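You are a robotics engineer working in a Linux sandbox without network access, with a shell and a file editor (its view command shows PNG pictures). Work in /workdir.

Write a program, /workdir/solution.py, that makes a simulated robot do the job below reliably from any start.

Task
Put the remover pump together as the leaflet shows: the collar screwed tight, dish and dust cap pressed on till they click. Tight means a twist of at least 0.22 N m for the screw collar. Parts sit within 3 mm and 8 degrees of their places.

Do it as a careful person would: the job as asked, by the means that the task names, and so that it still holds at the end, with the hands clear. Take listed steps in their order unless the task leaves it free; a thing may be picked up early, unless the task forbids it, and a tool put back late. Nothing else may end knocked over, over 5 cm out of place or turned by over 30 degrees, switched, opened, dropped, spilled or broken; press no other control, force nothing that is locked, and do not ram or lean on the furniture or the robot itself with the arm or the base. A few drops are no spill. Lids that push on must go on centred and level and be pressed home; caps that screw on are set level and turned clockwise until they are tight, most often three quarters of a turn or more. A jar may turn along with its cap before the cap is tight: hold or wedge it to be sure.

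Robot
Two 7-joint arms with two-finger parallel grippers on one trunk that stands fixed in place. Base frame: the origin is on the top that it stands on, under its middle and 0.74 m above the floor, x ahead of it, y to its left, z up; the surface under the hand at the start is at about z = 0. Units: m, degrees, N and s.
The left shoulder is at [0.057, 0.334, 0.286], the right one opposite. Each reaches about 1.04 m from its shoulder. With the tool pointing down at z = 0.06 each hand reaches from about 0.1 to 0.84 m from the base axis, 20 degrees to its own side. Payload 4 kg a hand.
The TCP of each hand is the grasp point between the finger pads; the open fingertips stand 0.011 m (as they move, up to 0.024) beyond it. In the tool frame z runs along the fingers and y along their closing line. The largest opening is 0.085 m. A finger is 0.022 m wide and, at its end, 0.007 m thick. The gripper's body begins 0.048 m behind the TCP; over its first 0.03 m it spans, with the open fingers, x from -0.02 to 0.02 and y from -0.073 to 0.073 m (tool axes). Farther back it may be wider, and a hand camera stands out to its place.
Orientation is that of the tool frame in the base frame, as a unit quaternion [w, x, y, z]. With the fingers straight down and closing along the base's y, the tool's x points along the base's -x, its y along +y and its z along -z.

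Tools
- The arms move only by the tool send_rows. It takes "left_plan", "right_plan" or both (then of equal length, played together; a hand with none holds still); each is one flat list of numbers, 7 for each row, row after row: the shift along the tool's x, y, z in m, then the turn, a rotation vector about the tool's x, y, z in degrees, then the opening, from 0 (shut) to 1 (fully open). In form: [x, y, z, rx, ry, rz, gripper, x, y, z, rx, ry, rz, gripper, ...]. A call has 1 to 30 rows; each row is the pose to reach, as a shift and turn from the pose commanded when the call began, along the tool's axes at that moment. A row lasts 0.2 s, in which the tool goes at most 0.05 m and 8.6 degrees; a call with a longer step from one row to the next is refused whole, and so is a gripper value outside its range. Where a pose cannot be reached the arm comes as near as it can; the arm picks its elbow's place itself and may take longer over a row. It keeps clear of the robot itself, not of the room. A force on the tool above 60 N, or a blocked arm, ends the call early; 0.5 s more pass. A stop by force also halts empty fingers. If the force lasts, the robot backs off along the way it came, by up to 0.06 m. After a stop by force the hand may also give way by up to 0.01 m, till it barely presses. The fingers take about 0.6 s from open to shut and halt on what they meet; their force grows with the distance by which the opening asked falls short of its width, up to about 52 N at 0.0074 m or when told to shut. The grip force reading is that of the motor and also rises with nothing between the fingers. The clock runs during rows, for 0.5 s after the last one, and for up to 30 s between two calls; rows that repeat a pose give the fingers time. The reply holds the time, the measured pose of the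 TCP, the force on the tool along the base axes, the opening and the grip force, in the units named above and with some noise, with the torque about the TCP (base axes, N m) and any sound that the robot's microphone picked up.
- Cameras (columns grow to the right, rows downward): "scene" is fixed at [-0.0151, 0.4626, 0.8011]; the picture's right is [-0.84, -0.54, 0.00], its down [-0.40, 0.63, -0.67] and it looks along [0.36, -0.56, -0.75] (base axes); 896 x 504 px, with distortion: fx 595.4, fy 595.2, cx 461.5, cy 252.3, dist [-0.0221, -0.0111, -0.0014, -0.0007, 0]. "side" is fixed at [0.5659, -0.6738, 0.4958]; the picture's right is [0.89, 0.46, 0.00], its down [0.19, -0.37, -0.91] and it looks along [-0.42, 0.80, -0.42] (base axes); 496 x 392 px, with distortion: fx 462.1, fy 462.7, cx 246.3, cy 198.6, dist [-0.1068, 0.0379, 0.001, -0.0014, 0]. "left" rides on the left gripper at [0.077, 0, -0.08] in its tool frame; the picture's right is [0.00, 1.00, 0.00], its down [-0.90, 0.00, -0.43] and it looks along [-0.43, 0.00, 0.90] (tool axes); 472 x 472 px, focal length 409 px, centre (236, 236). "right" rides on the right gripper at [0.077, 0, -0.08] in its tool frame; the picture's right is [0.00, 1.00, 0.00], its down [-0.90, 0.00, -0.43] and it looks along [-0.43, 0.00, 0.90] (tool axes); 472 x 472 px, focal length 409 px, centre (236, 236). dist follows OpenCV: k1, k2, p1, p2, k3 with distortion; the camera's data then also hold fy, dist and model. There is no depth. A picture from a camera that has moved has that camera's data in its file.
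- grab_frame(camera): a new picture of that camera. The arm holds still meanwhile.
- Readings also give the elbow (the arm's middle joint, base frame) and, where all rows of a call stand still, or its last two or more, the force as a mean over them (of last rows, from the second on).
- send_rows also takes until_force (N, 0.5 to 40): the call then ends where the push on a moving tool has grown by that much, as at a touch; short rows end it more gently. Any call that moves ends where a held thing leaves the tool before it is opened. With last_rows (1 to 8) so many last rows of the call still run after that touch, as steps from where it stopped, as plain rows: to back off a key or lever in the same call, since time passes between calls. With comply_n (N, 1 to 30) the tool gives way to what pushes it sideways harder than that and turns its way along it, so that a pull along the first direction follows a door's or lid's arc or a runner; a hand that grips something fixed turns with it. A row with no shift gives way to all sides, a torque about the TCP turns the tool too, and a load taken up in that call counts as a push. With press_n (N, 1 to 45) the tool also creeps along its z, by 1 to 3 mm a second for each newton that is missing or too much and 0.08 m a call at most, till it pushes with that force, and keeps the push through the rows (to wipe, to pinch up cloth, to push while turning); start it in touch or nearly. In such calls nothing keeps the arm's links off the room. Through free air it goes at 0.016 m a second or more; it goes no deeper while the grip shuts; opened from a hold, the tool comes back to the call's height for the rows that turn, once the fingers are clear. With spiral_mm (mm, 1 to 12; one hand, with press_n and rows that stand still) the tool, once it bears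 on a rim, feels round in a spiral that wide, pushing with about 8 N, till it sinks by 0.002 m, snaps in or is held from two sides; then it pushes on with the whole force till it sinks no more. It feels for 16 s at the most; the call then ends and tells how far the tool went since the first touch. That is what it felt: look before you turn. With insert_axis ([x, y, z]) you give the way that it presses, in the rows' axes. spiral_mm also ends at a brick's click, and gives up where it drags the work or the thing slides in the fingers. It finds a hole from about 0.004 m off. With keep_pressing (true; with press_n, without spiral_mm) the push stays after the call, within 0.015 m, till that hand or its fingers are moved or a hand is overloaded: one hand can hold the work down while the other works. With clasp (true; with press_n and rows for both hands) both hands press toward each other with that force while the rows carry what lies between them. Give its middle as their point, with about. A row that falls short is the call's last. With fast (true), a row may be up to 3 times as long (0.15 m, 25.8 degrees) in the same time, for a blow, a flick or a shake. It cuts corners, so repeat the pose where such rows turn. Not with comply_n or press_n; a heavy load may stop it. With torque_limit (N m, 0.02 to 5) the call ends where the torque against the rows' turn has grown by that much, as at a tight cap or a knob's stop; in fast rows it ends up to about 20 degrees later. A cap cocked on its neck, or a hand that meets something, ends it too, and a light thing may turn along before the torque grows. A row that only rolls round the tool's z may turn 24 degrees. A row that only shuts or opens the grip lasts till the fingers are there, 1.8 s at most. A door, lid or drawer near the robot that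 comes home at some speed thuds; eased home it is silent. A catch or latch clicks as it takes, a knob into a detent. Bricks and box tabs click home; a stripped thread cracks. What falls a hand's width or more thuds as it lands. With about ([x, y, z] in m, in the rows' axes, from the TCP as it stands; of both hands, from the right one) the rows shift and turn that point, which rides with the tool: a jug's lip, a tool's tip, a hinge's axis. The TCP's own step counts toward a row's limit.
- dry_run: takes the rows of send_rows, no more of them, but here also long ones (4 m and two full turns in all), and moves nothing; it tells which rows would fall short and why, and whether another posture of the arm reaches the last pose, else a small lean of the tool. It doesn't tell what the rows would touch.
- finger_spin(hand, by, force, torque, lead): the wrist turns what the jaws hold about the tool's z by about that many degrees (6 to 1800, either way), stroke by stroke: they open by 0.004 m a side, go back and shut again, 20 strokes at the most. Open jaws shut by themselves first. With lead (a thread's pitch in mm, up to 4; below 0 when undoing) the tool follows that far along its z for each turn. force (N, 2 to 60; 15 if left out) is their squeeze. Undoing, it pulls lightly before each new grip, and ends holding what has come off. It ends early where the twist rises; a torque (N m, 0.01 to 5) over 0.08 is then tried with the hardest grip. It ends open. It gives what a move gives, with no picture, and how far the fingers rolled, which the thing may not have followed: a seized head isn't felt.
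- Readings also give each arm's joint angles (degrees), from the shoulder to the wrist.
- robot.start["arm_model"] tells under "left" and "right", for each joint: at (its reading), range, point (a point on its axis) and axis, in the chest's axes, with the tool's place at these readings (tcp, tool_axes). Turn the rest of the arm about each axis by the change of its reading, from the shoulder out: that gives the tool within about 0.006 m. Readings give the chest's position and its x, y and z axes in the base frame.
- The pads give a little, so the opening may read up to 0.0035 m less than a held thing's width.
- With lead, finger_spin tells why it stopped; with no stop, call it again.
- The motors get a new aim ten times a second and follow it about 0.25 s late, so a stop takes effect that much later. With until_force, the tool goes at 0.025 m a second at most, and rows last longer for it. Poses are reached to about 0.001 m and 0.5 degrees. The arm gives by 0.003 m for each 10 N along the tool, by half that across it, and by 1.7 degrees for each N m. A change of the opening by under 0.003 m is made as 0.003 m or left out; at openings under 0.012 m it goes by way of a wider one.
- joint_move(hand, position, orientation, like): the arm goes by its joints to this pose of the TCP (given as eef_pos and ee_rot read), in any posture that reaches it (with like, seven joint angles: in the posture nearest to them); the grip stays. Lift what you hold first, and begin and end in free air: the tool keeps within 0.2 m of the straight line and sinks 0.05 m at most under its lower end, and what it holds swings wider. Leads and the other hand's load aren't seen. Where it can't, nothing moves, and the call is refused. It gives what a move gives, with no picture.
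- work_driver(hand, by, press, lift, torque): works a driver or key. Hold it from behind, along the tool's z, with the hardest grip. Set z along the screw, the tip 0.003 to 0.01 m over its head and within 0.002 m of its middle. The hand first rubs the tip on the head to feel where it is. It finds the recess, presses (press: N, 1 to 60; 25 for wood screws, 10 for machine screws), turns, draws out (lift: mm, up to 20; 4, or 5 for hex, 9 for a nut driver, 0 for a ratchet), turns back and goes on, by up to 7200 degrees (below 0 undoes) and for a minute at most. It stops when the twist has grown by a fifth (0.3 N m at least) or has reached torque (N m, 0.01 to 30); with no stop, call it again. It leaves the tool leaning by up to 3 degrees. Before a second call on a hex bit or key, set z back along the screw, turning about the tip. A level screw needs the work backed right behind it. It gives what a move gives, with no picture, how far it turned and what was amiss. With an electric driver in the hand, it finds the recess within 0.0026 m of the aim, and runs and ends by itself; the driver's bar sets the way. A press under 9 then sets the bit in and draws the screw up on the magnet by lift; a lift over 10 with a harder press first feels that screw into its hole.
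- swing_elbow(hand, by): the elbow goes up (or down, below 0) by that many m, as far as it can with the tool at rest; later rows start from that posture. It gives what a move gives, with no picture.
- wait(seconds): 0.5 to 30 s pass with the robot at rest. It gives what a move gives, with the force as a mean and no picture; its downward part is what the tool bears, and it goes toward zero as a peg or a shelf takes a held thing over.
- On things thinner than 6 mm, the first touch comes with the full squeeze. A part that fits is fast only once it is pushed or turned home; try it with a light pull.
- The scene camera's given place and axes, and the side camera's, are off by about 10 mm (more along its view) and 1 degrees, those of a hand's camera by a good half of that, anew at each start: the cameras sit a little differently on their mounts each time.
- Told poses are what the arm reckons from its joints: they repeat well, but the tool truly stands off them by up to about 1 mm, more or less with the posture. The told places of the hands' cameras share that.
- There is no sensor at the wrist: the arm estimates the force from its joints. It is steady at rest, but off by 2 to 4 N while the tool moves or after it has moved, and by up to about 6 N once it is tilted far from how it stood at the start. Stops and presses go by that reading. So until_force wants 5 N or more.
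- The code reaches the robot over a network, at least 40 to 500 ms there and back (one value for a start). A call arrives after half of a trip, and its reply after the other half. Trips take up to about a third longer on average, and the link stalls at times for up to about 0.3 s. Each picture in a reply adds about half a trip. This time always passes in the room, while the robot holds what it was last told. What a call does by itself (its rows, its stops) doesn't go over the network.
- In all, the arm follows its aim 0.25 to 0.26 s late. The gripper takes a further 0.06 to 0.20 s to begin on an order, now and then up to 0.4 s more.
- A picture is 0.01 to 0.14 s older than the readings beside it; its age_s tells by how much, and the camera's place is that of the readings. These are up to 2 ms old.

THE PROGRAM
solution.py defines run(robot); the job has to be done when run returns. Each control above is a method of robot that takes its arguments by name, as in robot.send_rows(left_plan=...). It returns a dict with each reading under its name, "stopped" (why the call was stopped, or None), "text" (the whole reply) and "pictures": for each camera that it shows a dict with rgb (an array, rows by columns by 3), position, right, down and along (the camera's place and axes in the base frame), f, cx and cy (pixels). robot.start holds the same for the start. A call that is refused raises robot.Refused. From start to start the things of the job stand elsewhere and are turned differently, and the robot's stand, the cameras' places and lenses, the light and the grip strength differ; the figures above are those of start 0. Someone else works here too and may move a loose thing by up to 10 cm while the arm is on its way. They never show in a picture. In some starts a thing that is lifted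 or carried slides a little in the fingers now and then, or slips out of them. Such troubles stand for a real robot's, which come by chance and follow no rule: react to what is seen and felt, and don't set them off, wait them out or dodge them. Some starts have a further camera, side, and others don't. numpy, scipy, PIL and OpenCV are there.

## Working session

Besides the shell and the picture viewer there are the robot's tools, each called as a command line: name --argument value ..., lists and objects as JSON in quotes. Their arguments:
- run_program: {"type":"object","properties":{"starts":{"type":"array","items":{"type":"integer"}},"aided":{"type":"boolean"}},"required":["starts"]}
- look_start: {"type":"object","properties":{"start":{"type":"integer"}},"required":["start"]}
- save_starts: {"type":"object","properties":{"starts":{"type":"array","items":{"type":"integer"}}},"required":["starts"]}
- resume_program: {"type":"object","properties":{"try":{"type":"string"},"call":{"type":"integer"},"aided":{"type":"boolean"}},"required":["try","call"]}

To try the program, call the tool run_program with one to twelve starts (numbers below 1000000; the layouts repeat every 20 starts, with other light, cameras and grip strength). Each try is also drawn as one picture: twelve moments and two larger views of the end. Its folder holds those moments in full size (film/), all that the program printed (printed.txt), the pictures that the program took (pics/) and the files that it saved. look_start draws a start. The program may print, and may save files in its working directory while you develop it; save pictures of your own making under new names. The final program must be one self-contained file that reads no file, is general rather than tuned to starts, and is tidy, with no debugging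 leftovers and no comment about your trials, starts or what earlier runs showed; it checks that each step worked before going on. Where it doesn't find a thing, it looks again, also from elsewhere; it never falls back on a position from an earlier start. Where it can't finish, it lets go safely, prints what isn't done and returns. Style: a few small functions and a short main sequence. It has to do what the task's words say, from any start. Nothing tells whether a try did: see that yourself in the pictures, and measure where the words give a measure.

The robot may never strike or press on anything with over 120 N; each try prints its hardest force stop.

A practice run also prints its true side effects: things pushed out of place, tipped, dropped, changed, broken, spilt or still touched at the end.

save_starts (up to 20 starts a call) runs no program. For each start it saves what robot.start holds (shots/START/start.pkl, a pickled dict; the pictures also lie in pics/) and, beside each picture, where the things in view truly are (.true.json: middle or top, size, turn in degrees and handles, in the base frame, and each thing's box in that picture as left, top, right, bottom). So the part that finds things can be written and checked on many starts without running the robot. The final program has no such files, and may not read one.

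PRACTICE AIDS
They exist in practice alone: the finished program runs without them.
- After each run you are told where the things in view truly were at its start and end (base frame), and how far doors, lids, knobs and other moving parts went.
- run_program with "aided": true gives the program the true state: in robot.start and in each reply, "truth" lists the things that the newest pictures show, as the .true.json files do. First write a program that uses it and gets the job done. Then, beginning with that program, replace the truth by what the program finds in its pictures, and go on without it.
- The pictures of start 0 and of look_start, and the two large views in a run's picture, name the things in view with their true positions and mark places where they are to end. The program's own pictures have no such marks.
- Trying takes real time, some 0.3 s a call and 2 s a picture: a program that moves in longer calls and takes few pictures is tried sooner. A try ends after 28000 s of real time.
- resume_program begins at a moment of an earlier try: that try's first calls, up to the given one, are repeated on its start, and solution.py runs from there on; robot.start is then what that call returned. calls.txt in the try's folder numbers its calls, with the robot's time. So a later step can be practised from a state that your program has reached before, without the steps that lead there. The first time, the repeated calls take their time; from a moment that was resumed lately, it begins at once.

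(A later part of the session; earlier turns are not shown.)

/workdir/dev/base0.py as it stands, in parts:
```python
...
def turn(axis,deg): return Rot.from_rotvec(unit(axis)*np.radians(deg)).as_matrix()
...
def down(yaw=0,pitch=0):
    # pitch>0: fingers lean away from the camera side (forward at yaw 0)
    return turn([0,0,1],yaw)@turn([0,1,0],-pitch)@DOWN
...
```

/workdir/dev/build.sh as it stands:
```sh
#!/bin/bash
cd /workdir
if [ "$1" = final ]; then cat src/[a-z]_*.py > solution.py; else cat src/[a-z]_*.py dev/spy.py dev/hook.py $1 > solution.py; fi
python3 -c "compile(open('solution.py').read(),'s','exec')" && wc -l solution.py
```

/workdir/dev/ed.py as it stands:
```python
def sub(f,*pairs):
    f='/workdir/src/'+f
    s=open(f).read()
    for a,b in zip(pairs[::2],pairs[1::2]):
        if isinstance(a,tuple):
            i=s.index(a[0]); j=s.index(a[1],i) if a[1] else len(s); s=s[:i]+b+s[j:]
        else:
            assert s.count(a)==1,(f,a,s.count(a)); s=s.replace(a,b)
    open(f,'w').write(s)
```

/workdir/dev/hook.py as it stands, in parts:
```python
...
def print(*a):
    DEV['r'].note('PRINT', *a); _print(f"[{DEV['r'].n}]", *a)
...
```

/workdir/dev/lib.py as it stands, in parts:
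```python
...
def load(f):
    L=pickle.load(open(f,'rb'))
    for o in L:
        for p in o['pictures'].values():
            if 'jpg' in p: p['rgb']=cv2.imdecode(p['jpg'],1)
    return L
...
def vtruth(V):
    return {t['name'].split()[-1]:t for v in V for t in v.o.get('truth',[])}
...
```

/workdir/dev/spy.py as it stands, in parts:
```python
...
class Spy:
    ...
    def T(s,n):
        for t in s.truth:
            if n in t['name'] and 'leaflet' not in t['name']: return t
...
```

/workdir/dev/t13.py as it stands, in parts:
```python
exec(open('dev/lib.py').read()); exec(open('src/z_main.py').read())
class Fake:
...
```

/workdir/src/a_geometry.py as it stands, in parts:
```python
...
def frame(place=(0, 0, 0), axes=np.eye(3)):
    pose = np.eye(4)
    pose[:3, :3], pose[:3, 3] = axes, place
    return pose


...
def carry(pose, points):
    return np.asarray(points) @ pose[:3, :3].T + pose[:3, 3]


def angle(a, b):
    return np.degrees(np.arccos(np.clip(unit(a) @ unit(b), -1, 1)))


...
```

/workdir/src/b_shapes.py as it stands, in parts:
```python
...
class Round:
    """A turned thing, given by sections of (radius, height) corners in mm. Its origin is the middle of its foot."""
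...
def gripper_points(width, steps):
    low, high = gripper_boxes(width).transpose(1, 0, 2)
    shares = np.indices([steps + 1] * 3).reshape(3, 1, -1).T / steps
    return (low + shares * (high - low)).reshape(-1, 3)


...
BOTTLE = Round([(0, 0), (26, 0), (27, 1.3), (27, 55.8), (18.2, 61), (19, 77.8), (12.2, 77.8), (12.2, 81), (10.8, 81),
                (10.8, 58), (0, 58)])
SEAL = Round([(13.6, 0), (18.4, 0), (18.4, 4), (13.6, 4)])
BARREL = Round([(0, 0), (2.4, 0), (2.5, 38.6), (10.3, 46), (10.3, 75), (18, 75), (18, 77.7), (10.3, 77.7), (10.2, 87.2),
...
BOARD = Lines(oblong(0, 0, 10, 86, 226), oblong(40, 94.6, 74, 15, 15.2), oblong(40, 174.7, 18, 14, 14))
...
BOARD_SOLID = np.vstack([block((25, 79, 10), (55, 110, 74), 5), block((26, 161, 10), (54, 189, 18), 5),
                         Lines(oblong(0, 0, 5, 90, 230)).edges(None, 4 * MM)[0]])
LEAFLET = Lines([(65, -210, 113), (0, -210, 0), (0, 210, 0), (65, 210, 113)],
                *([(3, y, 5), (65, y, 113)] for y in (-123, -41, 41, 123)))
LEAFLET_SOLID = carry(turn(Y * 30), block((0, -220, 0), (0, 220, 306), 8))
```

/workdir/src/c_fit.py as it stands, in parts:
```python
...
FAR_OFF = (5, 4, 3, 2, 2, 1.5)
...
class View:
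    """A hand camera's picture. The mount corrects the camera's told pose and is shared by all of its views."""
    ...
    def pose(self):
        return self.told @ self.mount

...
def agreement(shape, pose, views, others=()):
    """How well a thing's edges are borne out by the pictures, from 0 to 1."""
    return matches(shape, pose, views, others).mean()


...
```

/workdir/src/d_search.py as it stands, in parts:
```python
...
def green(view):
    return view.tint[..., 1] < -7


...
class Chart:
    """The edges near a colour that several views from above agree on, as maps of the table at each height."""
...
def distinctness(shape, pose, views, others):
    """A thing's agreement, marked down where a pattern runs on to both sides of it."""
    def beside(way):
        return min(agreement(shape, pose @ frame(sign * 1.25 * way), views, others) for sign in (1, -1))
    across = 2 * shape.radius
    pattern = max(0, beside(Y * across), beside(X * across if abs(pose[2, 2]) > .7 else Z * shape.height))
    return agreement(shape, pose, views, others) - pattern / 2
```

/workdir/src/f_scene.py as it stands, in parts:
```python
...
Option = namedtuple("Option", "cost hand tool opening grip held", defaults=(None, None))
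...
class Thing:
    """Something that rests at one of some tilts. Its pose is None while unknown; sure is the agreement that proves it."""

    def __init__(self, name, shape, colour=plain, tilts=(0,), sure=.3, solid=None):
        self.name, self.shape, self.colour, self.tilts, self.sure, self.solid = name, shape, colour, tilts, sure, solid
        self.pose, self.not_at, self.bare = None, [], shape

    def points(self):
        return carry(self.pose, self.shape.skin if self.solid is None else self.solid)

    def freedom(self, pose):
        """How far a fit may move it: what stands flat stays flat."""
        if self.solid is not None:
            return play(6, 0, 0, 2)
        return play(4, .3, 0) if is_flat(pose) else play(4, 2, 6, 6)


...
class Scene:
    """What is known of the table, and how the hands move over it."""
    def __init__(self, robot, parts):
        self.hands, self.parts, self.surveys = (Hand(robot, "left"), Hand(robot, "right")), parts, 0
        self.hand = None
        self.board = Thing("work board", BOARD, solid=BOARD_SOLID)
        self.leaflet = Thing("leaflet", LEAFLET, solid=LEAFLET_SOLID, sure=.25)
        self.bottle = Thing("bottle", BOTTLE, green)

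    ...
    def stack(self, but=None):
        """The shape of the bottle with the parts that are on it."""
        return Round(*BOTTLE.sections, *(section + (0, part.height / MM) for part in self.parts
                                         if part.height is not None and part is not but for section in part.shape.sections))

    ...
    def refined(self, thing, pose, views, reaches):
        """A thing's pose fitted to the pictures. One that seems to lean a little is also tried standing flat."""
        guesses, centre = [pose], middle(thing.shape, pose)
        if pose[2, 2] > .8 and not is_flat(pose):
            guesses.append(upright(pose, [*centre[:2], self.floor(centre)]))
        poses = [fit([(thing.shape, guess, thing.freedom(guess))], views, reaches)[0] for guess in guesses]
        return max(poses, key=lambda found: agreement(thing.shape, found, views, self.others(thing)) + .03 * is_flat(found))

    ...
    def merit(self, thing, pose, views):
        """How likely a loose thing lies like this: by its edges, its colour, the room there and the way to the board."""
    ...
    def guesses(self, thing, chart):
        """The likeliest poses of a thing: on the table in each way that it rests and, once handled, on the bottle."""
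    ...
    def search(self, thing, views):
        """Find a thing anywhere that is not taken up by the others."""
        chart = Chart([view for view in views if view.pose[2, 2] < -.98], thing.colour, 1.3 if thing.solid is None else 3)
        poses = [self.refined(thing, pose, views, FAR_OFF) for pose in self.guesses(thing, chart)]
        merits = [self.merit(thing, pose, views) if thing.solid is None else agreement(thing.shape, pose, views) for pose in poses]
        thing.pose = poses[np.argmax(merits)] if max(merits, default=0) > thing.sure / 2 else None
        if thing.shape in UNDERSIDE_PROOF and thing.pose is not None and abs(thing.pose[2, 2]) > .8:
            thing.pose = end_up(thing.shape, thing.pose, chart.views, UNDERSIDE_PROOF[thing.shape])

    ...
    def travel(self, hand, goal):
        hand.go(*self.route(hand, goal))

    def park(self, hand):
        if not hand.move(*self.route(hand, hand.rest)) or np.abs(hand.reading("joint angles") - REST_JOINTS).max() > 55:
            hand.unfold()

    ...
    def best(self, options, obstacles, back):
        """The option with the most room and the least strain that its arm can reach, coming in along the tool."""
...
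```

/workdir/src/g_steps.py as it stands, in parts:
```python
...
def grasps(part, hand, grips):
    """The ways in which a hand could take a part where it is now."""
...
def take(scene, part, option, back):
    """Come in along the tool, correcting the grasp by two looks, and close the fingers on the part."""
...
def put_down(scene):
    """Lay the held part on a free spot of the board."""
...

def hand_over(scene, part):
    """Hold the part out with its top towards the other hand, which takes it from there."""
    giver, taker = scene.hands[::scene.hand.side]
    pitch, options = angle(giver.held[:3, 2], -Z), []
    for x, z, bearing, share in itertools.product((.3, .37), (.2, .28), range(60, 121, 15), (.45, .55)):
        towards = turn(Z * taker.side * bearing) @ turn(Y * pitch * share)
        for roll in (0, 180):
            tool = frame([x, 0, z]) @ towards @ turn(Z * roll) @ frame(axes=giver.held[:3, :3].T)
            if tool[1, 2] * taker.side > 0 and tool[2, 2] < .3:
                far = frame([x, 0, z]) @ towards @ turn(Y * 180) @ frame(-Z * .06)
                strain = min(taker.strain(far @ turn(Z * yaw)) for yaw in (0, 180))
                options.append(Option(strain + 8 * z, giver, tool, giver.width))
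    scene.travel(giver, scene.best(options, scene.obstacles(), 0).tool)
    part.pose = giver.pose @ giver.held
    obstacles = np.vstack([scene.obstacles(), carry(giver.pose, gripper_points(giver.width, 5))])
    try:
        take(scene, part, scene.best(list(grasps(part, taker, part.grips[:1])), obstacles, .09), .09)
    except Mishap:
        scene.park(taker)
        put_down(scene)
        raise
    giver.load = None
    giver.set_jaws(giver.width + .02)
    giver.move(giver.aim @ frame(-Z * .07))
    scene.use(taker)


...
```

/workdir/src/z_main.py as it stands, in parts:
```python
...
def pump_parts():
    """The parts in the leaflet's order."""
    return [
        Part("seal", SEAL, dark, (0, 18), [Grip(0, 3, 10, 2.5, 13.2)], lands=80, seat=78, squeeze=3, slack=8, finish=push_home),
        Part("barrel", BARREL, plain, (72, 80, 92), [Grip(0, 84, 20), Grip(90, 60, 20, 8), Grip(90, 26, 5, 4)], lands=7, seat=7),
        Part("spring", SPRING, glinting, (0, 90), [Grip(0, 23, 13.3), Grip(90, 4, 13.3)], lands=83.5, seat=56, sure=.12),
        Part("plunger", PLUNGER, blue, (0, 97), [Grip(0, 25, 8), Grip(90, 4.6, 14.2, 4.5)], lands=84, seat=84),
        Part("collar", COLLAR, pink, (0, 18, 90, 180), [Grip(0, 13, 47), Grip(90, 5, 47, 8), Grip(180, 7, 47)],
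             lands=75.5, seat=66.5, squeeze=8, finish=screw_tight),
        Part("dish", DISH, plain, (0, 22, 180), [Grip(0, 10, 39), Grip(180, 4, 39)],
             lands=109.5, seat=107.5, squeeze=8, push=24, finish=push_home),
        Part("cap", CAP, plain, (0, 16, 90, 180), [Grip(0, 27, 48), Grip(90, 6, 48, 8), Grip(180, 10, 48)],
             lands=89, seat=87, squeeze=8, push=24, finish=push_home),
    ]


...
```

```bash
cd /workdir && cat > /tmp/e3.py <<'EOF'
exec(open('/workdir/dev/ed.py').read())
sub('g_steps.py', ('def hand_over(', '    giver.load = None'), '''def hold_out(scene, giver, taker):
    """Hold the load out with its top towards the other hand; higher where level hands would bring the elbows down."""
    pitch, options = angle(giver.held[:3, 2], -Z), []
    heights = (.2, .28) if pitch < 135 else (.38, .44)
    for x, z, bearing, share in itertools.product((.3, .37), heights, range(60, 121, 15), (.45, .55)):
        towards = frame([x, 0, z]) @ turn(Z * taker.side * bearing) @ turn(Y * pitch * share)
        strain = min(taker.strain(towards @ turn(Y * 180) @ frame(-Z * .06) @ turn(Z * yaw)) for yaw in (0, 180))
        for roll in (0, 180):
            tool = towards @ turn(Z * roll) @ frame(axes=giver.held[:3, :3].T)
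            if tool[1, 2] * taker.side > 0 and tool[2, 2] < .3:
                options.append(Option(strain + 8 * z, giver, tool, giver.width))
    scene.travel(giver, scene.best(options, scene.obstacles(), 0).tool)


def hand_over(scene, part):
    """Pass the part to the other hand, which takes it from its top."""
    giver, taker = scene.hands[::scene.hand.side]
    try:
        hold_out(scene, giver, taker)
        part.pose = giver.pose @ giver.held
        obstacles = np.vstack([scene.obstacles(), carry(giver.pose, gripper_points(giver.width, 5))])
        take(scene, part, scene.best(list(grasps(part, taker, part.grips[:1])), obstacles, .09), .09)
    except Mishap:
        scene.park(taker)
        if giver.load:
            put_down(scene)
        raise
''')
sub('z_main.py', '(0, 18, 90, 180)', '(0, 18, 90, 107, 180)')
EOF
python3 /tmp/e3.py
cat > dev/x12.py <<'EOF'


_line_up, _seen, _rng = line_up, set(), np.random.default_rng()
def line_up(scene, part):
    if part.name not in _seen:
        _seen.add(part.name)
        d, a = _rng.choice([.008, .014, .02, .03, .05, .09]), _rng.uniform(0, 6.28)
        scene.bottle.pose = frame([d * np.cos(a), d * np.sin(a), 0]) @ scene.bottle.pose
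        print('SHIFT', part.name, d, round(np.degrees(a)))
    _line_up(scene, part)
_whole, _lay = _run, None
EOF
cat dev/x12.py dev/x11.py > /tmp/x.py; cat >> /tmp/x.py <<'EOF'
_lay = _run
def _run(robot):
    global line_up
    if abs(robot.T('bottle')['centre'][1] - .029) < .003 or abs(robot.T('bottle')['centre'][1] - .094) < .003:
        line_up = _line_up; _lay(robot)
    else: _whole(robot)
EOF
dev/build.sh /tmp/x.py
```

```text
1417 solution.py
```

run_program --starts '[11,26,220,223,224,227]' --aided true

```text
start 11: the program ran to its end; ended at 819 s after 358 calls; force stops 0; side effects: none; picture: runs/036_start11/film.png
truly, at the start (base frame, m): neck seal middle [0.233, 0.181, 0.02], turned -88.0 degrees; pump barrel middle [0.398, 0.291, 0.011], turned -15.0 degrees; coil spring middle [0.297, 0.16, 0.024], turned -119.0 degrees; pump plunger middle [0.344, 0.32, 0.026], turned -100.0 degrees; screw collar middle [0.382, -0.023, 0.021], turned 134.0 degrees; pump dish middle [0.234, 0.027, 0.018], turned 82.0 degrees; dust cap middle [0.292, -0.112, 0.03], turned -119.0 degrees; pump bottle middle [0.316, 0.094, 0.051], turned -88.0 degrees; remover pump leaflet middle [0.546, 0.101, 0.133], turned -88.0 degrees; small work board middle [0.276, 0.092, 0.037], turned -88.0 degrees; ribbon reel middle [0.582, -0.218, 0.015], turned 2.0 degrees
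truly, at the end (base frame, m): neck seal middle [0.233, 0.181, 0.02], turned -88.0 degrees; pump barrel middle [0.398, 0.291, 0.011], turned -15.0 degrees; coil spring middle [0.297, 0.16, 0.024], turned -119.0 degrees; pump plunger middle [0.344, 0.32, 0.026], turned -100.0 degrees; screw collar middle [0.305, -0.005, 0.025], turned 83.0 degrees; pump dish middle [0.228, 0.015, 0.018], turned 116.0 degrees; dust cap middle [0.263, -0.084, 0.03], turned 124.0 degrees; pump bottle middle [0.316, 0.094, 0.051], turned -88.0 degrees; purple shorts middle [0.242, 0.64, 0.038], its own corners (two of the hem, then the upper outer ends) [[0.233, 0.594, 0.005], [0.364, 0.608, 0.005], [0.358, 0.712, 0.01], [0.209, 0.733, 0.006]], the middle of its top edge [0.317, 0.663, 0.005], 18% lying open; washing tub middle [0.263, 0.647, 0.043], turned 2.0 degrees; small work board middle [0.276, 0.092, 0.037], turned -88.0 degrees; remover pump leaflet middle [0.546, 0.101, 0.133], turned -88.0 degrees; ribbon reel middle [0.582, -0.218, 0.015], turned 2.0 degrees; wrapping paper pack middle [0.552, 0.532, 0.016], turned -85.0 degrees; ribbon reel middle [0.546, -0.349, 0.015], turned 2.0 degrees
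[57] LAY FAILED collar 90 the fingers missed it
[81] collar true tilt 0 seen 0
[91] trouble collar 90 it is not where it was
[106] collar true tilt 0 seen 0
[124] OK collar 90
[187] cap true tilt 180 seen 180
[216] OK cap 180
[283] dish true tilt 180 seen 180
[293] trouble dish 180 it slipped out of the fingers
[308] dish true tilt 180 seen 180
[339] OK dish 180

start 26: the program ran to its end; ended at 668 s after 322 calls; force stops 0; side effects: none; picture: runs/036_start26/film.png
truly, at the start (base frame, m): neck seal middle [0.214, 0.128, 0.02], turned -97.0 degrees; pump barrel middle [0.379, 0.064, 0.011], turned -111.0 degrees; coil spring middle [0.347, 0.029, 0.006], turned -97.0 degrees; pump plunger middle [0.24, 0.246, 0.026], turned 104.0 degrees; screw collar middle [0.375, 0.139, 0.015], turned -138.0 degrees; pump dish middle [0.19, -0.05, 0.018], turned -97.0 degrees; dust cap middle [0.215, -0.173, 0.03], turned -118.0 degrees; remover pump leaflet middle [0.51, 0.002, 0.133], turned -97.0 degrees; pump bottle middle [0.282, 0.029, 0.051], turned -97.0 degrees; ribbon reel middle [0.497, -0.319, 0.015], turned -7.0 degrees; small work board middle [0.243, 0.034, 0.037], turned -97.0 degrees; wrapping paper pack middle [0.582, 0.426, 0.016], turned -94.0 degrees
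truly, at the end (base frame, m): neck seal middle [0.214, 0.128, 0.02], turned -97.0 degrees; pump barrel middle [0.379, 0.064, 0.011], turned -111.0 degrees; coil spring middle [0.347, 0.029, 0.006], turned -97.0 degrees; pump plunger middle [0.24, 0.246, 0.026], turned 104.0 degrees; screw collar middle [0.195, 0.067, 0.025], turned 17.0 degrees; pump dish middle [0.21, -0.04, 0.018], turned -168.0 degrees; dust cap middle [0.249, -0.117, 0.03], turned 64.0 degrees; remover pump leaflet middle [0.51, 0.002, 0.133], turned -97.0 degrees; pump bottle middle [0.282, 0.029, 0.051], turned -97.0 degrees; purple shorts middle [0.293, 0.581, 0.038], its own corners (two of the hem, then the upper outer ends) [[0.277, 0.537, 0.005], [0.408, 0.53, 0.005], [0.419, 0.634, 0.01], [0.275, 0.677, 0.006]], the middle of its top edge [0.371, 0.592, 0.005], 18% lying open; small work board middle [0.243, 0.034, 0.037], turned -97.0 degrees; washing tub middle [0.315, 0.585, 0.043], turned -7.0 degrees; ribbon reel middle [0.441, -0.443, 0.015], turned -7.0 degrees
[80] cap true tilt 90 seen 92
[110] OK cap 90
[177] dish true tilt 180 seen 180
[206] OK dish 180
[268] collar true tilt 180 seen 180
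[306] OK collar 180

start 220: the program ran to its end; ended at 757 s after 430 calls; force stops 0; side effects: none; picture: runs/036_start220/film.png
truly, at the start (base frame, m): neck seal middle [0.236, 0.081, 0.02], turned -83.0 degrees; pump barrel middle [0.25, 0.212, 0.019], turned 69.0 degrees; coil spring middle [0.274, -0.05, 0.024], turned 60.0 degrees; pump plunger middle [0.226, 0.16, 0.026], turned -83.0 degrees; screw collar middle [0.381, 0.103, 0.021], turned 92.0 degrees; pump dish middle [0.256, 0.0, 0.018], turned 13.0 degrees; dust cap middle [0.309, -0.107, 0.03], turned 167.0 degrees; remover pump leaflet middle [0.538, 0.005, 0.133], turned -82.0 degrees; pump bottle middle [0.326, 0.001, 0.051], turned -83.0 degrees; small work board middle [0.286, -0.004, 0.037], turned -83.0 degrees
truly, at the end (base frame, m): neck seal middle [0.336, 0.011, 0.09], turned -6.0 degrees; pump barrel middle [0.336, 0.01, 0.06], turned 161.0 degrees; coil spring middle [0.336, 0.01, 0.08], turned 65.0 degrees; pump plunger middle [0.336, 0.01, 0.11], turned -89.0 degrees; screw collar middle [0.335, 0.01, 0.092], turned -1.0 degrees; pump dish middle [0.336, 0.01, 0.125], turned -50.0 degrees; dust cap middle [0.335, 0.01, 0.117], turned 82.0 degrees; purple shorts middle [0.204, 0.539, 0.038], its own corners (two of the hem, then the upper outer ends) [[0.199, 0.493, 0.005], [0.328, 0.518, 0.005], [0.313, 0.621, 0.01], [0.163, 0.628, 0.006]], the middle of its top edge [0.277, 0.568, 0.005], 18% lying open; washing tub middle [0.224, 0.548, 0.043], turned 7.0 degrees; hand towel middle [0.379, -0.893, 0.15], its own corners [[0.28, -1.124, 0.142], [0.288, -1.122, 0.148], [0.293, -1.124, 0.154], [0.284, -1.107, 0.16]], 26% lying open; wrapping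 paper pack middle [0.522, 0.458, 0.016], turned -80.0 degrees
[36] SHIFT seal 0.05 30
[39] Trouble with the seal: the bottle is not where it was
[92] SHIFT barrel 0.09 300
[95] Trouble with the barrel: the bottle is not where it was
[124] SHIFT spring 0.03 340
[127] Trouble with the spring: the bottle is not where it was
[153] SHIFT plunger 0.008 244
[174] SHIFT collar 0.03 143
[177] Trouble with the collar: the bottle is not where it was
[194] Trouble with the collar: the bottle is not to be seen
[296] SHIFT dish 0.02 125
[299] Trouble with the dish: the bottle is not where it was
[314] Trouble with the dish: the bottle is not to be seen
[360] SHIFT cap 0.09 127
[363] Trouble with the cap: the bottle is not where it was
[376] Trouble with the cap: the bottle is not to be seen
[391] Trouble with the cap: the bottle is not to be seen
[430] The pump is assembled.

start 223: the program ran to its end; ended at 853 s after 451 calls; force stops 0; side effects: none; picture: runs/036_start223/film.png
truly, at the start (base frame, m): neck seal middle [0.257, 0.152, 0.02], turned -84.0 degrees; pump barrel middle [0.402, -0.085, 0.021], turned 14.0 degrees; coil spring middle [0.277, 0.112, 0.024], turned 43.0 degrees; pump plunger middle [0.378, 0.326, 0.016], turned 50.0 degrees; screw collar middle [0.433, -0.017, 0.015], turned 54.0 degrees; pump dish middle [0.286, 0.007, 0.018], turned -111.0 degrees; dust cap middle [0.31, -0.064, 0.03], turned -70.0 degrees; remover pump leaflet middle [0.569, 0.071, 0.133], turned -83.0 degrees; pump bottle middle [0.346, 0.071, 0.051], turned -84.0 degrees; ribbon reel middle [0.634, -0.22, 0.015], turned 6.0 degrees; small work board middle [0.306, 0.067, 0.037], turned -84.0 degrees; ribbon reel middle [0.608, -0.353, 0.015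], turned 6.0 degrees
truly, at the end (base frame, m): neck seal middle [0.352, 0.086, 0.09], turned -137.0 degrees; pump barrel middle [0.351, 0.086, 0.06], turned 134.0 degrees; coil spring middle [0.35, 0.086, 0.08], turned 123.0 degrees; pump plunger middle [0.351, 0.086, 0.11], turned 51.0 degrees; screw collar middle [0.351, 0.086, 0.092], turned 90.0 degrees; pump dish middle [0.351, 0.086, 0.125], turned -130.0 degrees; dust cap middle [0.351, 0.086, 0.117], turned -149.0 degrees; hand towel middle [0.387, -0.824, 0.15], its own corners [[0.285, -1.053, 0.142], [0.294, -1.051, 0.148], [0.299, -1.054, 0.154], [0.289, -1.036, 0.16]], 26% lying open; purple shorts middle [0.231, 0.61, 0.038], its own corners (two of the hem, then the upper outer ends) [[0.226, 0.564, 0.005], [0.355, 0.587, 0.005], [0.341, 0.691, 0.01], [0.191, 0.7, 0.006]], the middle of its top edge [0.304, 0.639, 0.005], 18% lying open; washing tub middle [0.251, 0.619, 0.043], turned 6.0 degrees; wrapping paper pack middle [0.548, 0.525, 0.016], turned -81.0 degrees
[36] SHIFT seal 0.02 152
[39] Trouble with the seal: the bottle is not where it was
[91] SHIFT barrel 0.09 101
[94] Trouble with the barrel: the bottle is not where it was
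[121] SHIFT spring 0.05 9
[124] Trouble with the spring: the bottle is not where it was
[150] SHIFT plunger 0.008 43
[172] SHIFT collar 0.014 215
[175] Trouble with the collar: the bottle is not where it was
[187] Trouble with the collar: the bottle is not to be seen
[288] SHIFT dish 0.05 301
[291] Trouble with the dish: the bottle is not where it was
[306] Trouble with the dish: the bottle is not to be seen
[321] Trouble with the dish: the bottle is not to be seen
[335] Trouble with the dish: the bottle is not to be seen
[396] SHIFT cap 0.05 240
[399] Trouble with the cap: the bottle is not where it was
[412] Trouble with the cap: the bottle is not to be seen
[451] The pump is assembled.

start 224: the program ran to its end; ended at 832 s after 437 calls; force stops 0; side effects: none; picture: runs/036_start224/film.png
truly, at the start (base frame, m): neck seal middle [0.284, 0.041, 0.02], turned -92.0 degrees; pump barrel middle [0.377, -0.207, 0.021], turned -24.0 degrees; coil spring middle [0.431, -0.006, 0.014], turned -41.0 degrees; pump plunger middle [0.287, -0.168, 0.026], turned -94.0 degrees; screw collar middle [0.366, 0.085, 0.025], turned 101.0 degrees; pump dish middle [0.29, -0.041, 0.018], turned 64.0 degrees; dust cap middle [0.446, -0.097, 0.02], turned 161.0 degrees; pump bottle middle [0.361, -0.052, 0.051], turned -92.0 degrees; remover pump leaflet middle [0.591, -0.058, 0.133], turned -92.0 degrees; small work board middle [0.321, -0.05, 0.037], turned -92.0 degrees; ribbon reel middle [0.607, -0.379, 0.015], turned -2.0 degrees; wrapping paper pack middle [0.624, 0.371, 0.016], turned -89.0 degrees; purple shorts middle [0.322, 0.498, 0.038], its own corners (two of the hem, then the upper outer ends) [[0.31, 0.453, 0.005], [0.441,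 0.459, 0.005], [0.442, 0.563, 0.01], [0.295, 0.593, 0.006]], the middle of its top edge [0.398, 0.517, 0.005], 18% lying open; washing tub middle [0.343, 0.504, 0.043], turned -2.0 degrees
truly, at the end (base frame, m): neck seal middle [0.371, -0.055, 0.09], turned -3.0 degrees; pump barrel middle [0.37, -0.055, 0.06], turned 148.0 degrees; coil spring middle [0.371, -0.055, 0.08], turned 21.0 degrees; pump plunger middle [0.37, -0.055, 0.11], turned -171.0 degrees; screw collar middle [0.371, -0.055, 0.092], turned 98.0 degrees; pump dish middle [0.37, -0.055, 0.125], turned 137.0 degrees; dust cap middle [0.371, -0.055, 0.117], turned -68.0 degrees; purple shorts middle [0.322, 0.498, 0.038], its own corners (two of the hem, then the upper outer ends) [[0.31, 0.453, 0.005], [0.441, 0.459, 0.005], [0.442, 0.563, 0.01], [0.295, 0.593, 0.006]], the middle of its top edge [0.398, 0.517, 0.005], 18% lying open; washing tub middle [0.343, 0.504, 0.043], turned -2.0 degrees; hand towel middle [0.28, -0.944, 0.15], its own corners [[0.147, -1.157, 0.142], [0.155, -1.156, 0.148], [0.16, -1.159, 0.154], [0.153, -1.141, 0.16]], 26% lying open; ribbon reel middle [0.563, -0.508, 0.015], turned -2.0 degrees
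[36] SHIFT seal 0.03 356
[39] Trouble with the seal: the bottle is not where it was
[92] SHIFT barrel 0.03 221
[95] Trouble with the barrel: the bottle is not where it was
[122] SHIFT spring 0.03 35
[125] Trouble with the spring: the bottle is not where it was
[156] SHIFT plunger 0.09 346
[159] Trouble with the plunger: the bottle is not where it was
[184] SHIFT collar 0.014 296
[187] Trouble with the collar: the bottle is not where it was
[272] SHIFT dish 0.05 341
[275] Trouble with the dish: the bottle is not where it was
[292] Trouble with the dish: the bottle is not to be seen
[311] Trouble with the dish: the bottle is not to be seen
[374] SHIFT cap 0.09 336
[377] Trouble with the cap: the bottle is not where it was
[389] Trouble with the cap: the bottle is not to be seen
[434] The pump is assembled.

start 227: the program ran to its end; ended at 838 s after 441 calls; force stops 0; side effects: none; picture: runs/036_start227/film.png
truly, at the start (base frame, m): neck seal middle [0.232, 0.141, 0.02], turned -89.0 degrees; pump barrel middle [0.395, 0.228, 0.015], turned 60.0 degrees; coil spring middle [0.356, 0.136, 0.024], turned -123.0 degrees; pump plunger middle [0.235, 0.079, 0.026], turned 78.0 degrees; screw collar middle [0.353, -0.029, 0.025], turned 39.0 degrees; pump dish middle [0.24, 0.025, 0.018], turned 29.0 degrees; dust cap middle [0.271, -0.163, 0.03], turned -104.0 degrees; remover pump leaflet middle [0.543, 0.055, 0.133], turned -89.0 degrees; pump bottle middle [0.313, 0.052, 0.051], turned -89.0 degrees; ribbon reel middle [0.572, -0.265, 0.015], turned 1.0 degrees; small work board middle [0.273, 0.051, 0.037], turned -89.0 degrees; ribbon reel middle [0.534, -0.396, 0.015], turned 1.0 degrees
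truly, at the end (base frame, m): neck seal middle [0.32, 0.065, 0.09], turned -13.0 degrees; pump barrel middle [0.32, 0.063, 0.06], turned -149.0 degrees; coil spring middle [0.319, 0.063, 0.08], turned 144.0 degrees; pump plunger middle [0.32, 0.064, 0.11], turned 152.0 degrees; screw collar middle [0.32, 0.064, 0.092], turned 28.0 degrees; pump dish middle [0.32, 0.064, 0.125], turned 7.0 degrees; dust cap middle [0.32, 0.064, 0.117], turned -103.0 degrees; hand towel middle [0.269, -0.843, 0.15], its own corners [[0.145, -1.062, 0.142], [0.154, -1.06, 0.148], [0.158, -1.063, 0.154], [0.151, -1.045, 0.16]], 26% lying open; purple shorts middle [0.251, 0.6, 0.038], its own corners (two of the hem, then the upper outer ends) [[0.241, 0.554, 0.005], [0.372, 0.565, 0.005], [0.368, 0.669, 0.01], [0.22, 0.693, 0.006]], the middle of its top edge [0.326, 0.621, 0.005], 18% lying open; washing tub middle [0.272, 0.606, 0.043], turned 1.0 degrees; wrapping paper pack middle [0.558, 0.485, 0.016], turned -86.0 degrees
[36] SHIFT seal 0.02 99
[39] Trouble with the seal: the bottle is not where it was
[93] SHIFT barrel 0.09 235
[96] Trouble with the barrel: the bottle is not where it was
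[125] SHIFT spring 0.03 319
[128] Trouble with the spring: the bottle is not where it was
[156] SHIFT plunger 0.02 311
[159] Trouble with the plunger: the bottle is not where it was
[186] SHIFT collar 0.008 128
[266] Trouble with the dish: it is not where it was
[293] SHIFT dish 0.03 157
[296] Trouble with the dish: the bottle is not where it was
[309] Trouble with the dish: the bottle is not to be seen
[324] Trouble with the dish: the bottle is not to be seen
[338] Trouble with the dish: the bottle is not to be seen
[400] SHIFT cap 0.014 24
[441] The pump is assembled.
```

```bash
cd /workdir && grep -c leant runs/036*/trace.txt; cat > dev/t16.py <<'EOF'
exec(open('/workdir/dev/lib.py').read()); exec(open('/workdir/src/z_main.py').read())
import re
for d in sorted(glob.glob('runs/036_start22*')):
    F=pickle.load(open(d+'/fits.pkl','rb')); L=load(d+'/log.pkl')
    def mk(o):
        h=list(o['pictures'])[0]; s=o['state']; tool=frame(s[h+'_eef_pos'],Rotation.from_quat(np.roll(s[h+'_ee_rot'],-1)).as_matrix())
        v=View(o['pictures'][h],F['mounts'][h],tool,s[h+'_grip_width']); v.o=o; v.rgb=o['pictures'][h]['rgb']; v.name=o['name']; return v
    last=0; stage=None
    for l in open(d+'/trace.txt'):
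        if l[0].isdigit(): n=int(l.split()[0])
        if 'Trouble' in l: last=n; stage=re.search(r'the (\w+):',l)[1]
        if l.startswith('## search bottle') and stage in ('collar','dish','cap'):
            V=[mk(o) for o in L if last<int(o['name'])<=n]
            sc=Scene.__new__(Scene); sc.hands=(); sc.parts=pump_parts()
            sc.board=Thing('b',BOARD,solid=BOARD_SOLID); sc.leaflet=Thing('l',LEAFLET,solid=LEAFLET_SOLID); sc.bottle=Thing('bottle',BOTTLE,green)
            T=vtruth(V); b=T['board']; sc.board.pose=frame([*b['centre'][:2],0])@turn(Z*(b.get('turn',b.get('yaw',-90))+90))
            for p in sc.parts:
                if p.name==stage: break
                p.height=p.seat
            th=sc.bottle; th.shape=sc.stack(); tp=frame([*T['bottle']['centre'][:2],.01])
            ch=Chart([v for v in V if v.pose[2,2]<-.98],th.colour,1.3)
            G=list(sc.guesses(th,ch)); P=[sc.refined(th,g,V,FAR_OFF) for g in G]; tp=sc.refined(th,tp,V,FAR_OFF)
            print(d[-3:],n,stage,len(V),'NOT' in l,'true: merit %.2f agr %.2f dist %.2f'%(sc.merit(th,tp,V),agreement(th.shape,tp,V),distinctness(th.shape,tp,V,[])),[(int(np.linalg.norm((p-tp)[:2,3])*1e3),round(float(sc.merit(th,p,V)),2)) for p in P])
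EOF
python3 dev/t16.py
```

```text
runs/036_start11/trace.txt:0
runs/036_start220/trace.txt:0
runs/036_start223/trace.txt:0
runs/036_start224/trace.txt:0
runs/036_start227/trace.txt:0
runs/036_start26/trace.txt:0
220 188 collar 3 True true: merit 0.12 agr 0.42 dist 0.42 [(0, 0.12), (151, 0.0), (212, 0.0)]
220 211 collar 6 False true: merit 0.44 agr 0.71 dist 0.71 [(0, 0.44), (155, 0.0), (216, 0.0)]
220 309 dish 3 True true: merit 0.12 agr 0.63 dist 0.63 [(149, 0.0), (12, 0.0), (211, 0.0)]
220 329 dish 6 False true: merit 0.65 agr 0.70 dist 0.70 [(240, 0.0), (225, 0.0), (2, 0.37)]
220 370 cap 3 True true: merit 0.06 agr 0.43 dist 0.42 [(22, 0.0), (137, 0.0), (150, 0.0)]
220 391 cap 6 True true: merit 0.36 agr 0.67 dist 0.67 [(23, 0.0), (25, 0.0), (7, 0.12)]
220 405 cap 6 False true: merit 0.40 agr 0.66 dist 0.66 [(3, 0.24), (16, 0.02), (13, 0.03)]
223 182 collar 3 True true: merit 0.06 agr 0.38 dist 0.38 [(0, 0.06), (216, 0.0), (158, 0.0)]
223 203 collar 6 False true: merit 0.46 agr 0.69 dist 0.69 [(0, 0.46), (116, 0.0), (142, 0.0)]
223 301 dish 3 True true: merit 0.28 agr 0.61 dist 0.61 [(5, 0.06), (2, 0.15), (158, 0.0)]
223 321 dish 6 True true: merit 0.74 agr 0.71 dist 0.71 [(247, 0.0), (4, 0.15), (7, 0.13)]
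223 335 dish 6 True true: merit 0.48 agr 0.69 dist 0.69 [(7, 0.05), (146, 0.0), (253, 0.0)]
223 349 dish 6 False true: merit 0.43 agr 0.70 dist 0.70 [(3, 0.14), (6, 0.1), (151, 0.0)]
223 406 cap 3 True true: merit 0.14 agr 0.45 dist 0.45 [(18, 0.0), (3, 0.04), (143, 0.0)]
223 427 cap 6 False true: merit 0.32 agr 0.64 dist 0.64 [(6, 0.07), (15, 0.01), (113, 0.0)]
224 194 collar 3 False true: merit 0.39 agr 0.65 dist 0.64 [(0, 0.39), (140, 0.0), (162, 0.0)]
224 286 dish 3 True true: merit 0.38 agr 0.66 dist 0.65 [(11, 0.01), (131, 0.0), (154, 0.0)]
224 311 dish 6 True true: merit 0.27 agr 0.67 dist 0.67 [(14, 0.01), (7, 0.03), (48, 0.0)]
224 325 dish 6 False true: merit 0.58 agr 0.75 dist 0.75 [(216, 0.0), (224, 0.0), (5, 0.19)]
224 384 cap 3 True true: merit 0.04 agr 0.40 dist 0.40 [(19, 0.0), (5, 0.0), (49, 0.0)]
224 405 cap 6 False true: merit 0.32 agr 0.62 dist 0.62 [(3, 0.18), (19, 0.02), (218, 0.0)]
227 303 dish 3 True true: merit 0.16 agr 0.43 dist 0.43 [(9, 0.01), (209, 0.0), (173, 0.0)]
227 324 dish 6 True true: merit 0.54 agr 0.70 dist 0.69 [(240, 0.0), (226, 0.0), (5, 0.08)]
227 338 dish 6 True true: merit 0.40 agr 0.66 dist 0.66 [(6, 0.11), (239, 0.0), (236, 0.0)]
227 352 dish 6 False true: merit 0.48 agr 0.67 dist 0.67 [(229, 0.0), (238, 0.0), (0, 0.47)]
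```

```bash
cd /workdir && cat > /tmp/e4.py <<'EOF'
exec(open('/workdir/dev/ed.py').read())
sub('b_shapes.py', 'SEAL = Round', 'BOTTLE_WALL = Round([(24, 4), (27, 4), (27, 55), (24, 55)])\nSEAL = Round')
sub('f_scene.py', '''    """Something that rests at one of some tilts. Its pose is None while unknown; sure is the agreement that proves it."""

    def __init__(self, name, shape, colour=plain, tilts=(0,), sure=.3, solid=None):''', '''    """Something that rests at one of some tilts. Its pose is None while unknown; sure is the agreement that proves it.

    A fixture's bulk is given by solid. Where only a piece of the shape always shows the colour, that piece is bare.
    """

    def __init__(self, name, shape, colour=plain, tilts=(0,), sure=.3, solid=None, bare=None):''',
'None, [], shape', 'None, [], bare or shape',
'Thing("bottle", BOTTLE, green)', 'Thing("bottle", BOTTLE, green, bare=BOTTLE_WALL)',
'''        chart = Chart([view for view in views if view.pose[2, 2] < -.98], thing.colour, 1.3 if thing.solid is None else 3)
''', '''        colour = thing.colour if thing.bare is thing.shape else plain
        chart = Chart([view for view in views if view.pose[2, 2] < -.98], colour, 1.3 if thing.solid is None else 3)
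''')
EOF
python3 /tmp/e4.py; sed -i "s/BOTTLE,green)/BOTTLE,green,bare=BOTTLE_WALL)/; s/ and stage in ('collar','dish','cap')//" dev/t16.py; python3 dev/t16.py
```

```text
220 46 seal 3 False true: merit 0.33 agr 0.73 dist 0.70 [(0, 0.33), (155, 0.0), (190, 0.0)]
220 105 barrel 3 False true: merit 0.20 agr 0.63 dist 0.63 [(0, 0.2), (181, 0.01), (153, 0.0)]
220 134 spring 3 False true: merit 0.28 agr 0.75 dist 0.74 [(0, 0.28), (171, 0.01), (153, 0.0)]
220 188 collar 3 True true: merit 0.06 agr 0.42 dist 0.42 [(0, 0.06), (151, 0.0), (212, 0.0)]
220 211 collar 6 False true: merit 0.24 agr 0.71 dist 0.71 [(0, 0.24), (155, 0.0), (216, 0.0)]
220 309 dish 3 True true: merit 0.15 agr 0.63 dist 0.63 [(149, 0.0), (12, 0.0), (211, 0.0)]
220 329 dish 6 False true: merit 0.71 agr 0.70 dist 0.70 [(240, 0.0), (225, 0.0), (2, 0.41)]
220 370 cap 3 True true: merit 0.08 agr 0.43 dist 0.42 [(22, 0.0), (137, 0.0), (150, 0.0)]
220 391 cap 6 True true: merit 0.41 agr 0.67 dist 0.67 [(23, 0.0), (25, 0.0), (7, 0.14)]
220 405 cap 6 False true: merit 0.43 agr 0.66 dist 0.66 [(3, 0.2), (16, 0.02), (13, 0.02)]
223 46 seal 3 False true: merit 0.36 agr 0.69 dist 0.68 [(0, 0.36), (158, 0.0), (162, 0.0)]
223 101 barrel 3 False true: merit 0.10 agr 0.63 dist 0.62 [(0, 0.1), (159, 0.0), (213, 0.0)]
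223 131 spring 3 False true: merit 0.46 agr 0.73 dist 0.73 [(0, 0.46), (156, 0.0), (47, 0.0)]
223 182 collar 3 True true: merit 0.04 agr 0.38 dist 0.38 [(0, 0.04), (216, 0.0), (158, 0.0)]
223 203 collar 6 False true: merit 0.34 agr 0.69 dist 0.69 [(0, 0.34), (116, 0.0), (142, 0.0)]
223 301 dish 3 True true: merit 0.33 agr 0.61 dist 0.61 [(5, 0.06), (2, 0.19), (158, 0.0)]
223 321 dish 6 True true: merit 0.75 agr 0.71 dist 0.71 [(247, 0.0), (4, 0.14), (7, 0.12)]
223 335 dish 6 True true: merit 0.40 agr 0.69 dist 0.69 [(7, 0.07), (146, 0.0), (253, 0.0)]
223 349 dish 6 False true: merit 0.37 agr 0.70 dist 0.70 [(3, 0.09), (6, 0.09), (151, 0.0)]
223 406 cap 3 True true: merit 0.16 agr 0.45 dist 0.45 [(18, 0.0), (3, 0.05), (143, 0.0)]
223 427 cap 6 False true: merit 0.28 agr 0.64 dist 0.64 [(6, 0.07), (15, 0.01), (113, 0.0)]
224 46 seal 3 False true: merit 0.22 agr 0.68 dist 0.67 [(0, 0.22), (186, 0.0), (119, 0.0)]
224 102 barrel 3 False true: merit 0.59 agr 0.78 dist 0.77 [(0, 0.59), (143, 0.0), (146, 0.0)]
224 132 spring 3 False true: merit 0.18 agr 0.65 dist 0.64 [(0, 0.18), (127, 0.0), (188, 0.0)]
224 166 plunger 3 False true: merit 0.50 agr 0.71 dist 0.70 [(0, 0.5), (143, 0.0), (161, 0.0)]
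224 194 collar 3 False true: merit 0.23 agr 0.65 dist 0.64 [(0, 0.23), (140, 0.0), (162, 0.0)]
224 286 dish 3 True true: merit 0.31 agr 0.66 dist 0.65 [(11, 0.01), (131, 0.0), (154, 0.0)]
224 311 dish 6 True true: merit 0.25 agr 0.67 dist 0.67 [(14, 0.01), (7, 0.03), (48, 0.0)]
224 325 dish 6 False true: merit 0.62 agr 0.75 dist 0.75 [(216, 0.0), (224, 0.0), (5, 0.19)]
224 384 cap 3 True true: merit 0.05 agr 0.40 dist 0.40 [(19, 0.0), (5, 0.0), (49, 0.0)]
224 405 cap 6 False true: merit 0.34 agr 0.62 dist 0.62 [(3, 0.16), (19, 0.01), (218, 0.0)]
227 46 seal 3 False true: merit 0.30 agr 0.54 dist 0.54 [(0, 0.3), (225, 0.0), (242, 0.0)]
227 106 barrel 3 False true: merit 0.15 agr 0.47 dist 0.46 [(0, 0.15), (183, 0.02), (237, 0.0)]
227 135 spring 3 False true: merit 0.20 agr 0.48 dist 0.47 [(0, 0.2), (235, 0.0), (209, 0.0)]
227 166 plunger 3 False true: merit 0.24 agr 0.57 dist 0.57 [(0, 0.24), (13, 0.01), (239, 0.0)]
227 303 dish 3 True true: merit 0.17 agr 0.43 dist 0.43 [(9, 0.0), (209, 0.0), (173, 0.0)]
227 324 dish 6 True true: merit 0.64 agr 0.70 dist 0.69 [(240, 0.0), (226, 0.0), (5, 0.09)]
227 338 dish 6 True true: merit 0.40 agr 0.66 dist 0.66 [(6, 0.08), (239, 0.0), (236, 0.0)]
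227 352 dish 6 False true: merit 0.57 agr 0.67 dist 0.67 [(229, 0.0), (238, 0.0), (0, 0.57)]
```

```bash
cd /workdir && cat > /tmp/e5.py <<'EOF'
exec(open('/workdir/dev/ed.py').read())
sub('b_shapes.py', 'BOTTLE_WALL = Round([(24, 4), (27, 4), (27, 55), (24, 55)])\n', '')
sub('f_scene.py', '''proves it.

    A fixture's bulk is given by solid. Where only a piece of the shape always shows the colour, that piece is bare.
    """''', 'proves it."""', ', bare=None', '', 'bare or shape', 'shape', ', bare=BOTTLE_WALL', '')
sub('d_search.py', 'view.tint[..., 1] < -7', 'view.tint[..., 1] < -4.5')
EOF
python3 /tmp/e5.py; sed -i "s/,bare=BOTTLE_WALL//; s/th.colour,1.3/th.colour if stage=='seal' else plain,1.3/" dev/t16.py; sed -i "s/^            print(d\[-3:\]/            if n in (188,370,101,384): ims+=[overlay(v,[(th.shape,tp)],1) for v in V]+[np.dstack([np.uint8(green(V[0]))*255]*3)]\n            print(d[-3:]/; s/^import re/import re; ims=[]/" dev/t16.py; echo "mont([cv2.resize(i,None,fx=.7,fy=.7) for i in ims],4)" >> dev/t16.py; python3 dev/t16.py
```

```text
220 46 seal 3 False true: merit 0.74 agr 0.73 dist 0.70 [(0, 0.74), (156, 0.0), (190, 0.02)]
220 105 barrel 3 False true: merit 0.46 agr 0.63 dist 0.63 [(0, 0.46), (109, 0.0), (66, 0.0)]
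220 134 spring 3 False true: merit 0.59 agr 0.75 dist 0.74 [(0, 0.59), (108, 0.0), (184, 0.04)]
220 188 collar 3 True true: merit 0.14 agr 0.42 dist 0.42 [(0, 0.14), (110, 0.0), (63, 0.0)]
220 211 collar 6 False true: merit 0.59 agr 0.71 dist 0.71 [(0, 0.59), (69, 0.0), (203, 0.0)]
220 309 dish 3 True true: merit 0.20 agr 0.63 dist 0.63 [(0, 0.2), (115, 0.0), (149, 0.0)]
220 329 dish 6 False true: merit 0.74 agr 0.70 dist 0.70 [(0, 0.74), (238, 0.0), (225, 0.0)]
220 370 cap 3 True true: merit 0.09 agr 0.43 dist 0.42 [(0, 0.09), (169, 0.0), (173, 0.0)]
220 391 cap 6 True true: merit 0.55 agr 0.67 dist 0.67 [(0, 0.55), (74, 0.0), (23, 0.0)]
220 405 cap 6 False true: merit 0.59 agr 0.66 dist 0.66 [(0, 0.59), (62, 0.0), (44, 0.0)]
223 46 seal 3 False true: merit 0.72 agr 0.69 dist 0.68 [(0, 0.72), (158, 0.0), (160, 0.0)]
223 101 barrel 3 False true: merit 0.28 agr 0.63 dist 0.62 [(0, 0.28), (140, 0.0), (73, 0.0)]
223 131 spring 3 False true: merit 0.70 agr 0.73 dist 0.73 [(0, 0.7), (257, 0.0), (111, 0.0)]
223 182 collar 3 True true: merit 0.08 agr 0.38 dist 0.38 [(0, 0.08), (154, 0.0), (72, 0.0)]
223 203 collar 6 False true: merit 0.61 agr 0.69 dist 0.69 [(0, 0.61), (96, 0.0), (135, 0.0)]
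223 301 dish 3 True true: merit 0.41 agr 0.61 dist 0.61 [(0, 0.41), (160, 0.0), (287, 0.0)]
223 321 dish 6 True true: merit 0.76 agr 0.71 dist 0.71 [(0, 0.76), (247, 0.01), (254, 0.0)]
223 335 dish 6 True true: merit 0.61 agr 0.69 dist 0.69 [(0, 0.61), (162, 0.0), (51, 0.0)]
223 349 dish 6 False true: merit 0.56 agr 0.70 dist 0.70 [(0, 0.56), (154, 0.0), (175, 0.0)]
223 406 cap 3 True true: merit 0.17 agr 0.45 dist 0.45 [(0, 0.17), (54, 0.0), (87, 0.0)]
223 427 cap 6 False true: merit 0.44 agr 0.64 dist 0.64 [(0, 0.44), (71, 0.0), (212, 0.0)]
224 46 seal 3 False true: merit 0.55 agr 0.68 dist 0.67 [(0, 0.55), (186, 0.0), (128, 0.0)]
224 102 barrel 3 False true: merit 0.82 agr 0.78 dist 0.77 [(0, 0.82), (134, 0.0), (232, 0.0)]
224 132 spring 3 False true: merit 0.35 agr 0.65 dist 0.64 [(0, 0.34), (130, 0.0), (67, 0.0)]
224 166 plunger 3 False true: merit 0.74 agr 0.71 dist 0.70 [(0, 0.74), (140, 0.0), (63, 0.0)]
224 194 collar 3 False true: merit 0.46 agr 0.65 dist 0.64 [(0, 0.46), (81, 0.0), (138, 0.0)]
224 286 dish 3 True true: merit 0.49 agr 0.66 dist 0.65 [(0, 0.49), (131, 0.0), (58, 0.0)]
224 311 dish 6 True true: merit 0.40 agr 0.67 dist 0.67 [(0, 0.4), (69, 0.0), (76, 0.0)]
224 325 dish 6 False true: merit 0.70 agr 0.75 dist 0.75 [(0, 0.7), (218, 0.01), (222, 0.0)]
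224 384 cap 3 True true: merit 0.06 agr 0.40 dist 0.40 [(0, 0.06), (218, 0.0), (140, 0.0)]
224 405 cap 6 False true: merit 0.42 agr 0.62 dist 0.62 [(0, 0.42), (72, 0.0), (19, 0.02)]
227 46 seal 3 False true: merit 0.52 agr 0.54 dist 0.54 [(0, 0.52), (225, 0.0), (242, 0.0)]
227 106 barrel 3 False true: merit 0.22 agr 0.47 dist 0.46 [(0, 0.22), (66, 0.0), (70, 0.0)]
227 135 spring 3 False true: merit 0.28 agr 0.48 dist 0.47 [(0, 0.28), (86, 0.0), (64, 0.0)]
227 166 plunger 3 False true: merit 0.45 agr 0.57 dist 0.57 [(0, 0.45), (150, 0.0), (103, 0.0)]
227 303 dish 3 True true: merit 0.23 agr 0.43 dist 0.43 [(0, 0.23), (165, 0.0), (242, 0.0)]
227 324 dish 6 True true: merit 0.73 agr 0.70 dist 0.69 [(0, 0.73), (229, 0.0), (238, 0.0)]
227 338 dish 6 True true: merit 0.57 agr 0.66 dist 0.66 [(0, 0.57), (239, 0.0), (236, 0.0)]
227 352 dish 6 False true: merit 0.69 agr 0.67 dist 0.67 [(0, 0.69), (229, 0.0), (238, 0.0)]
```

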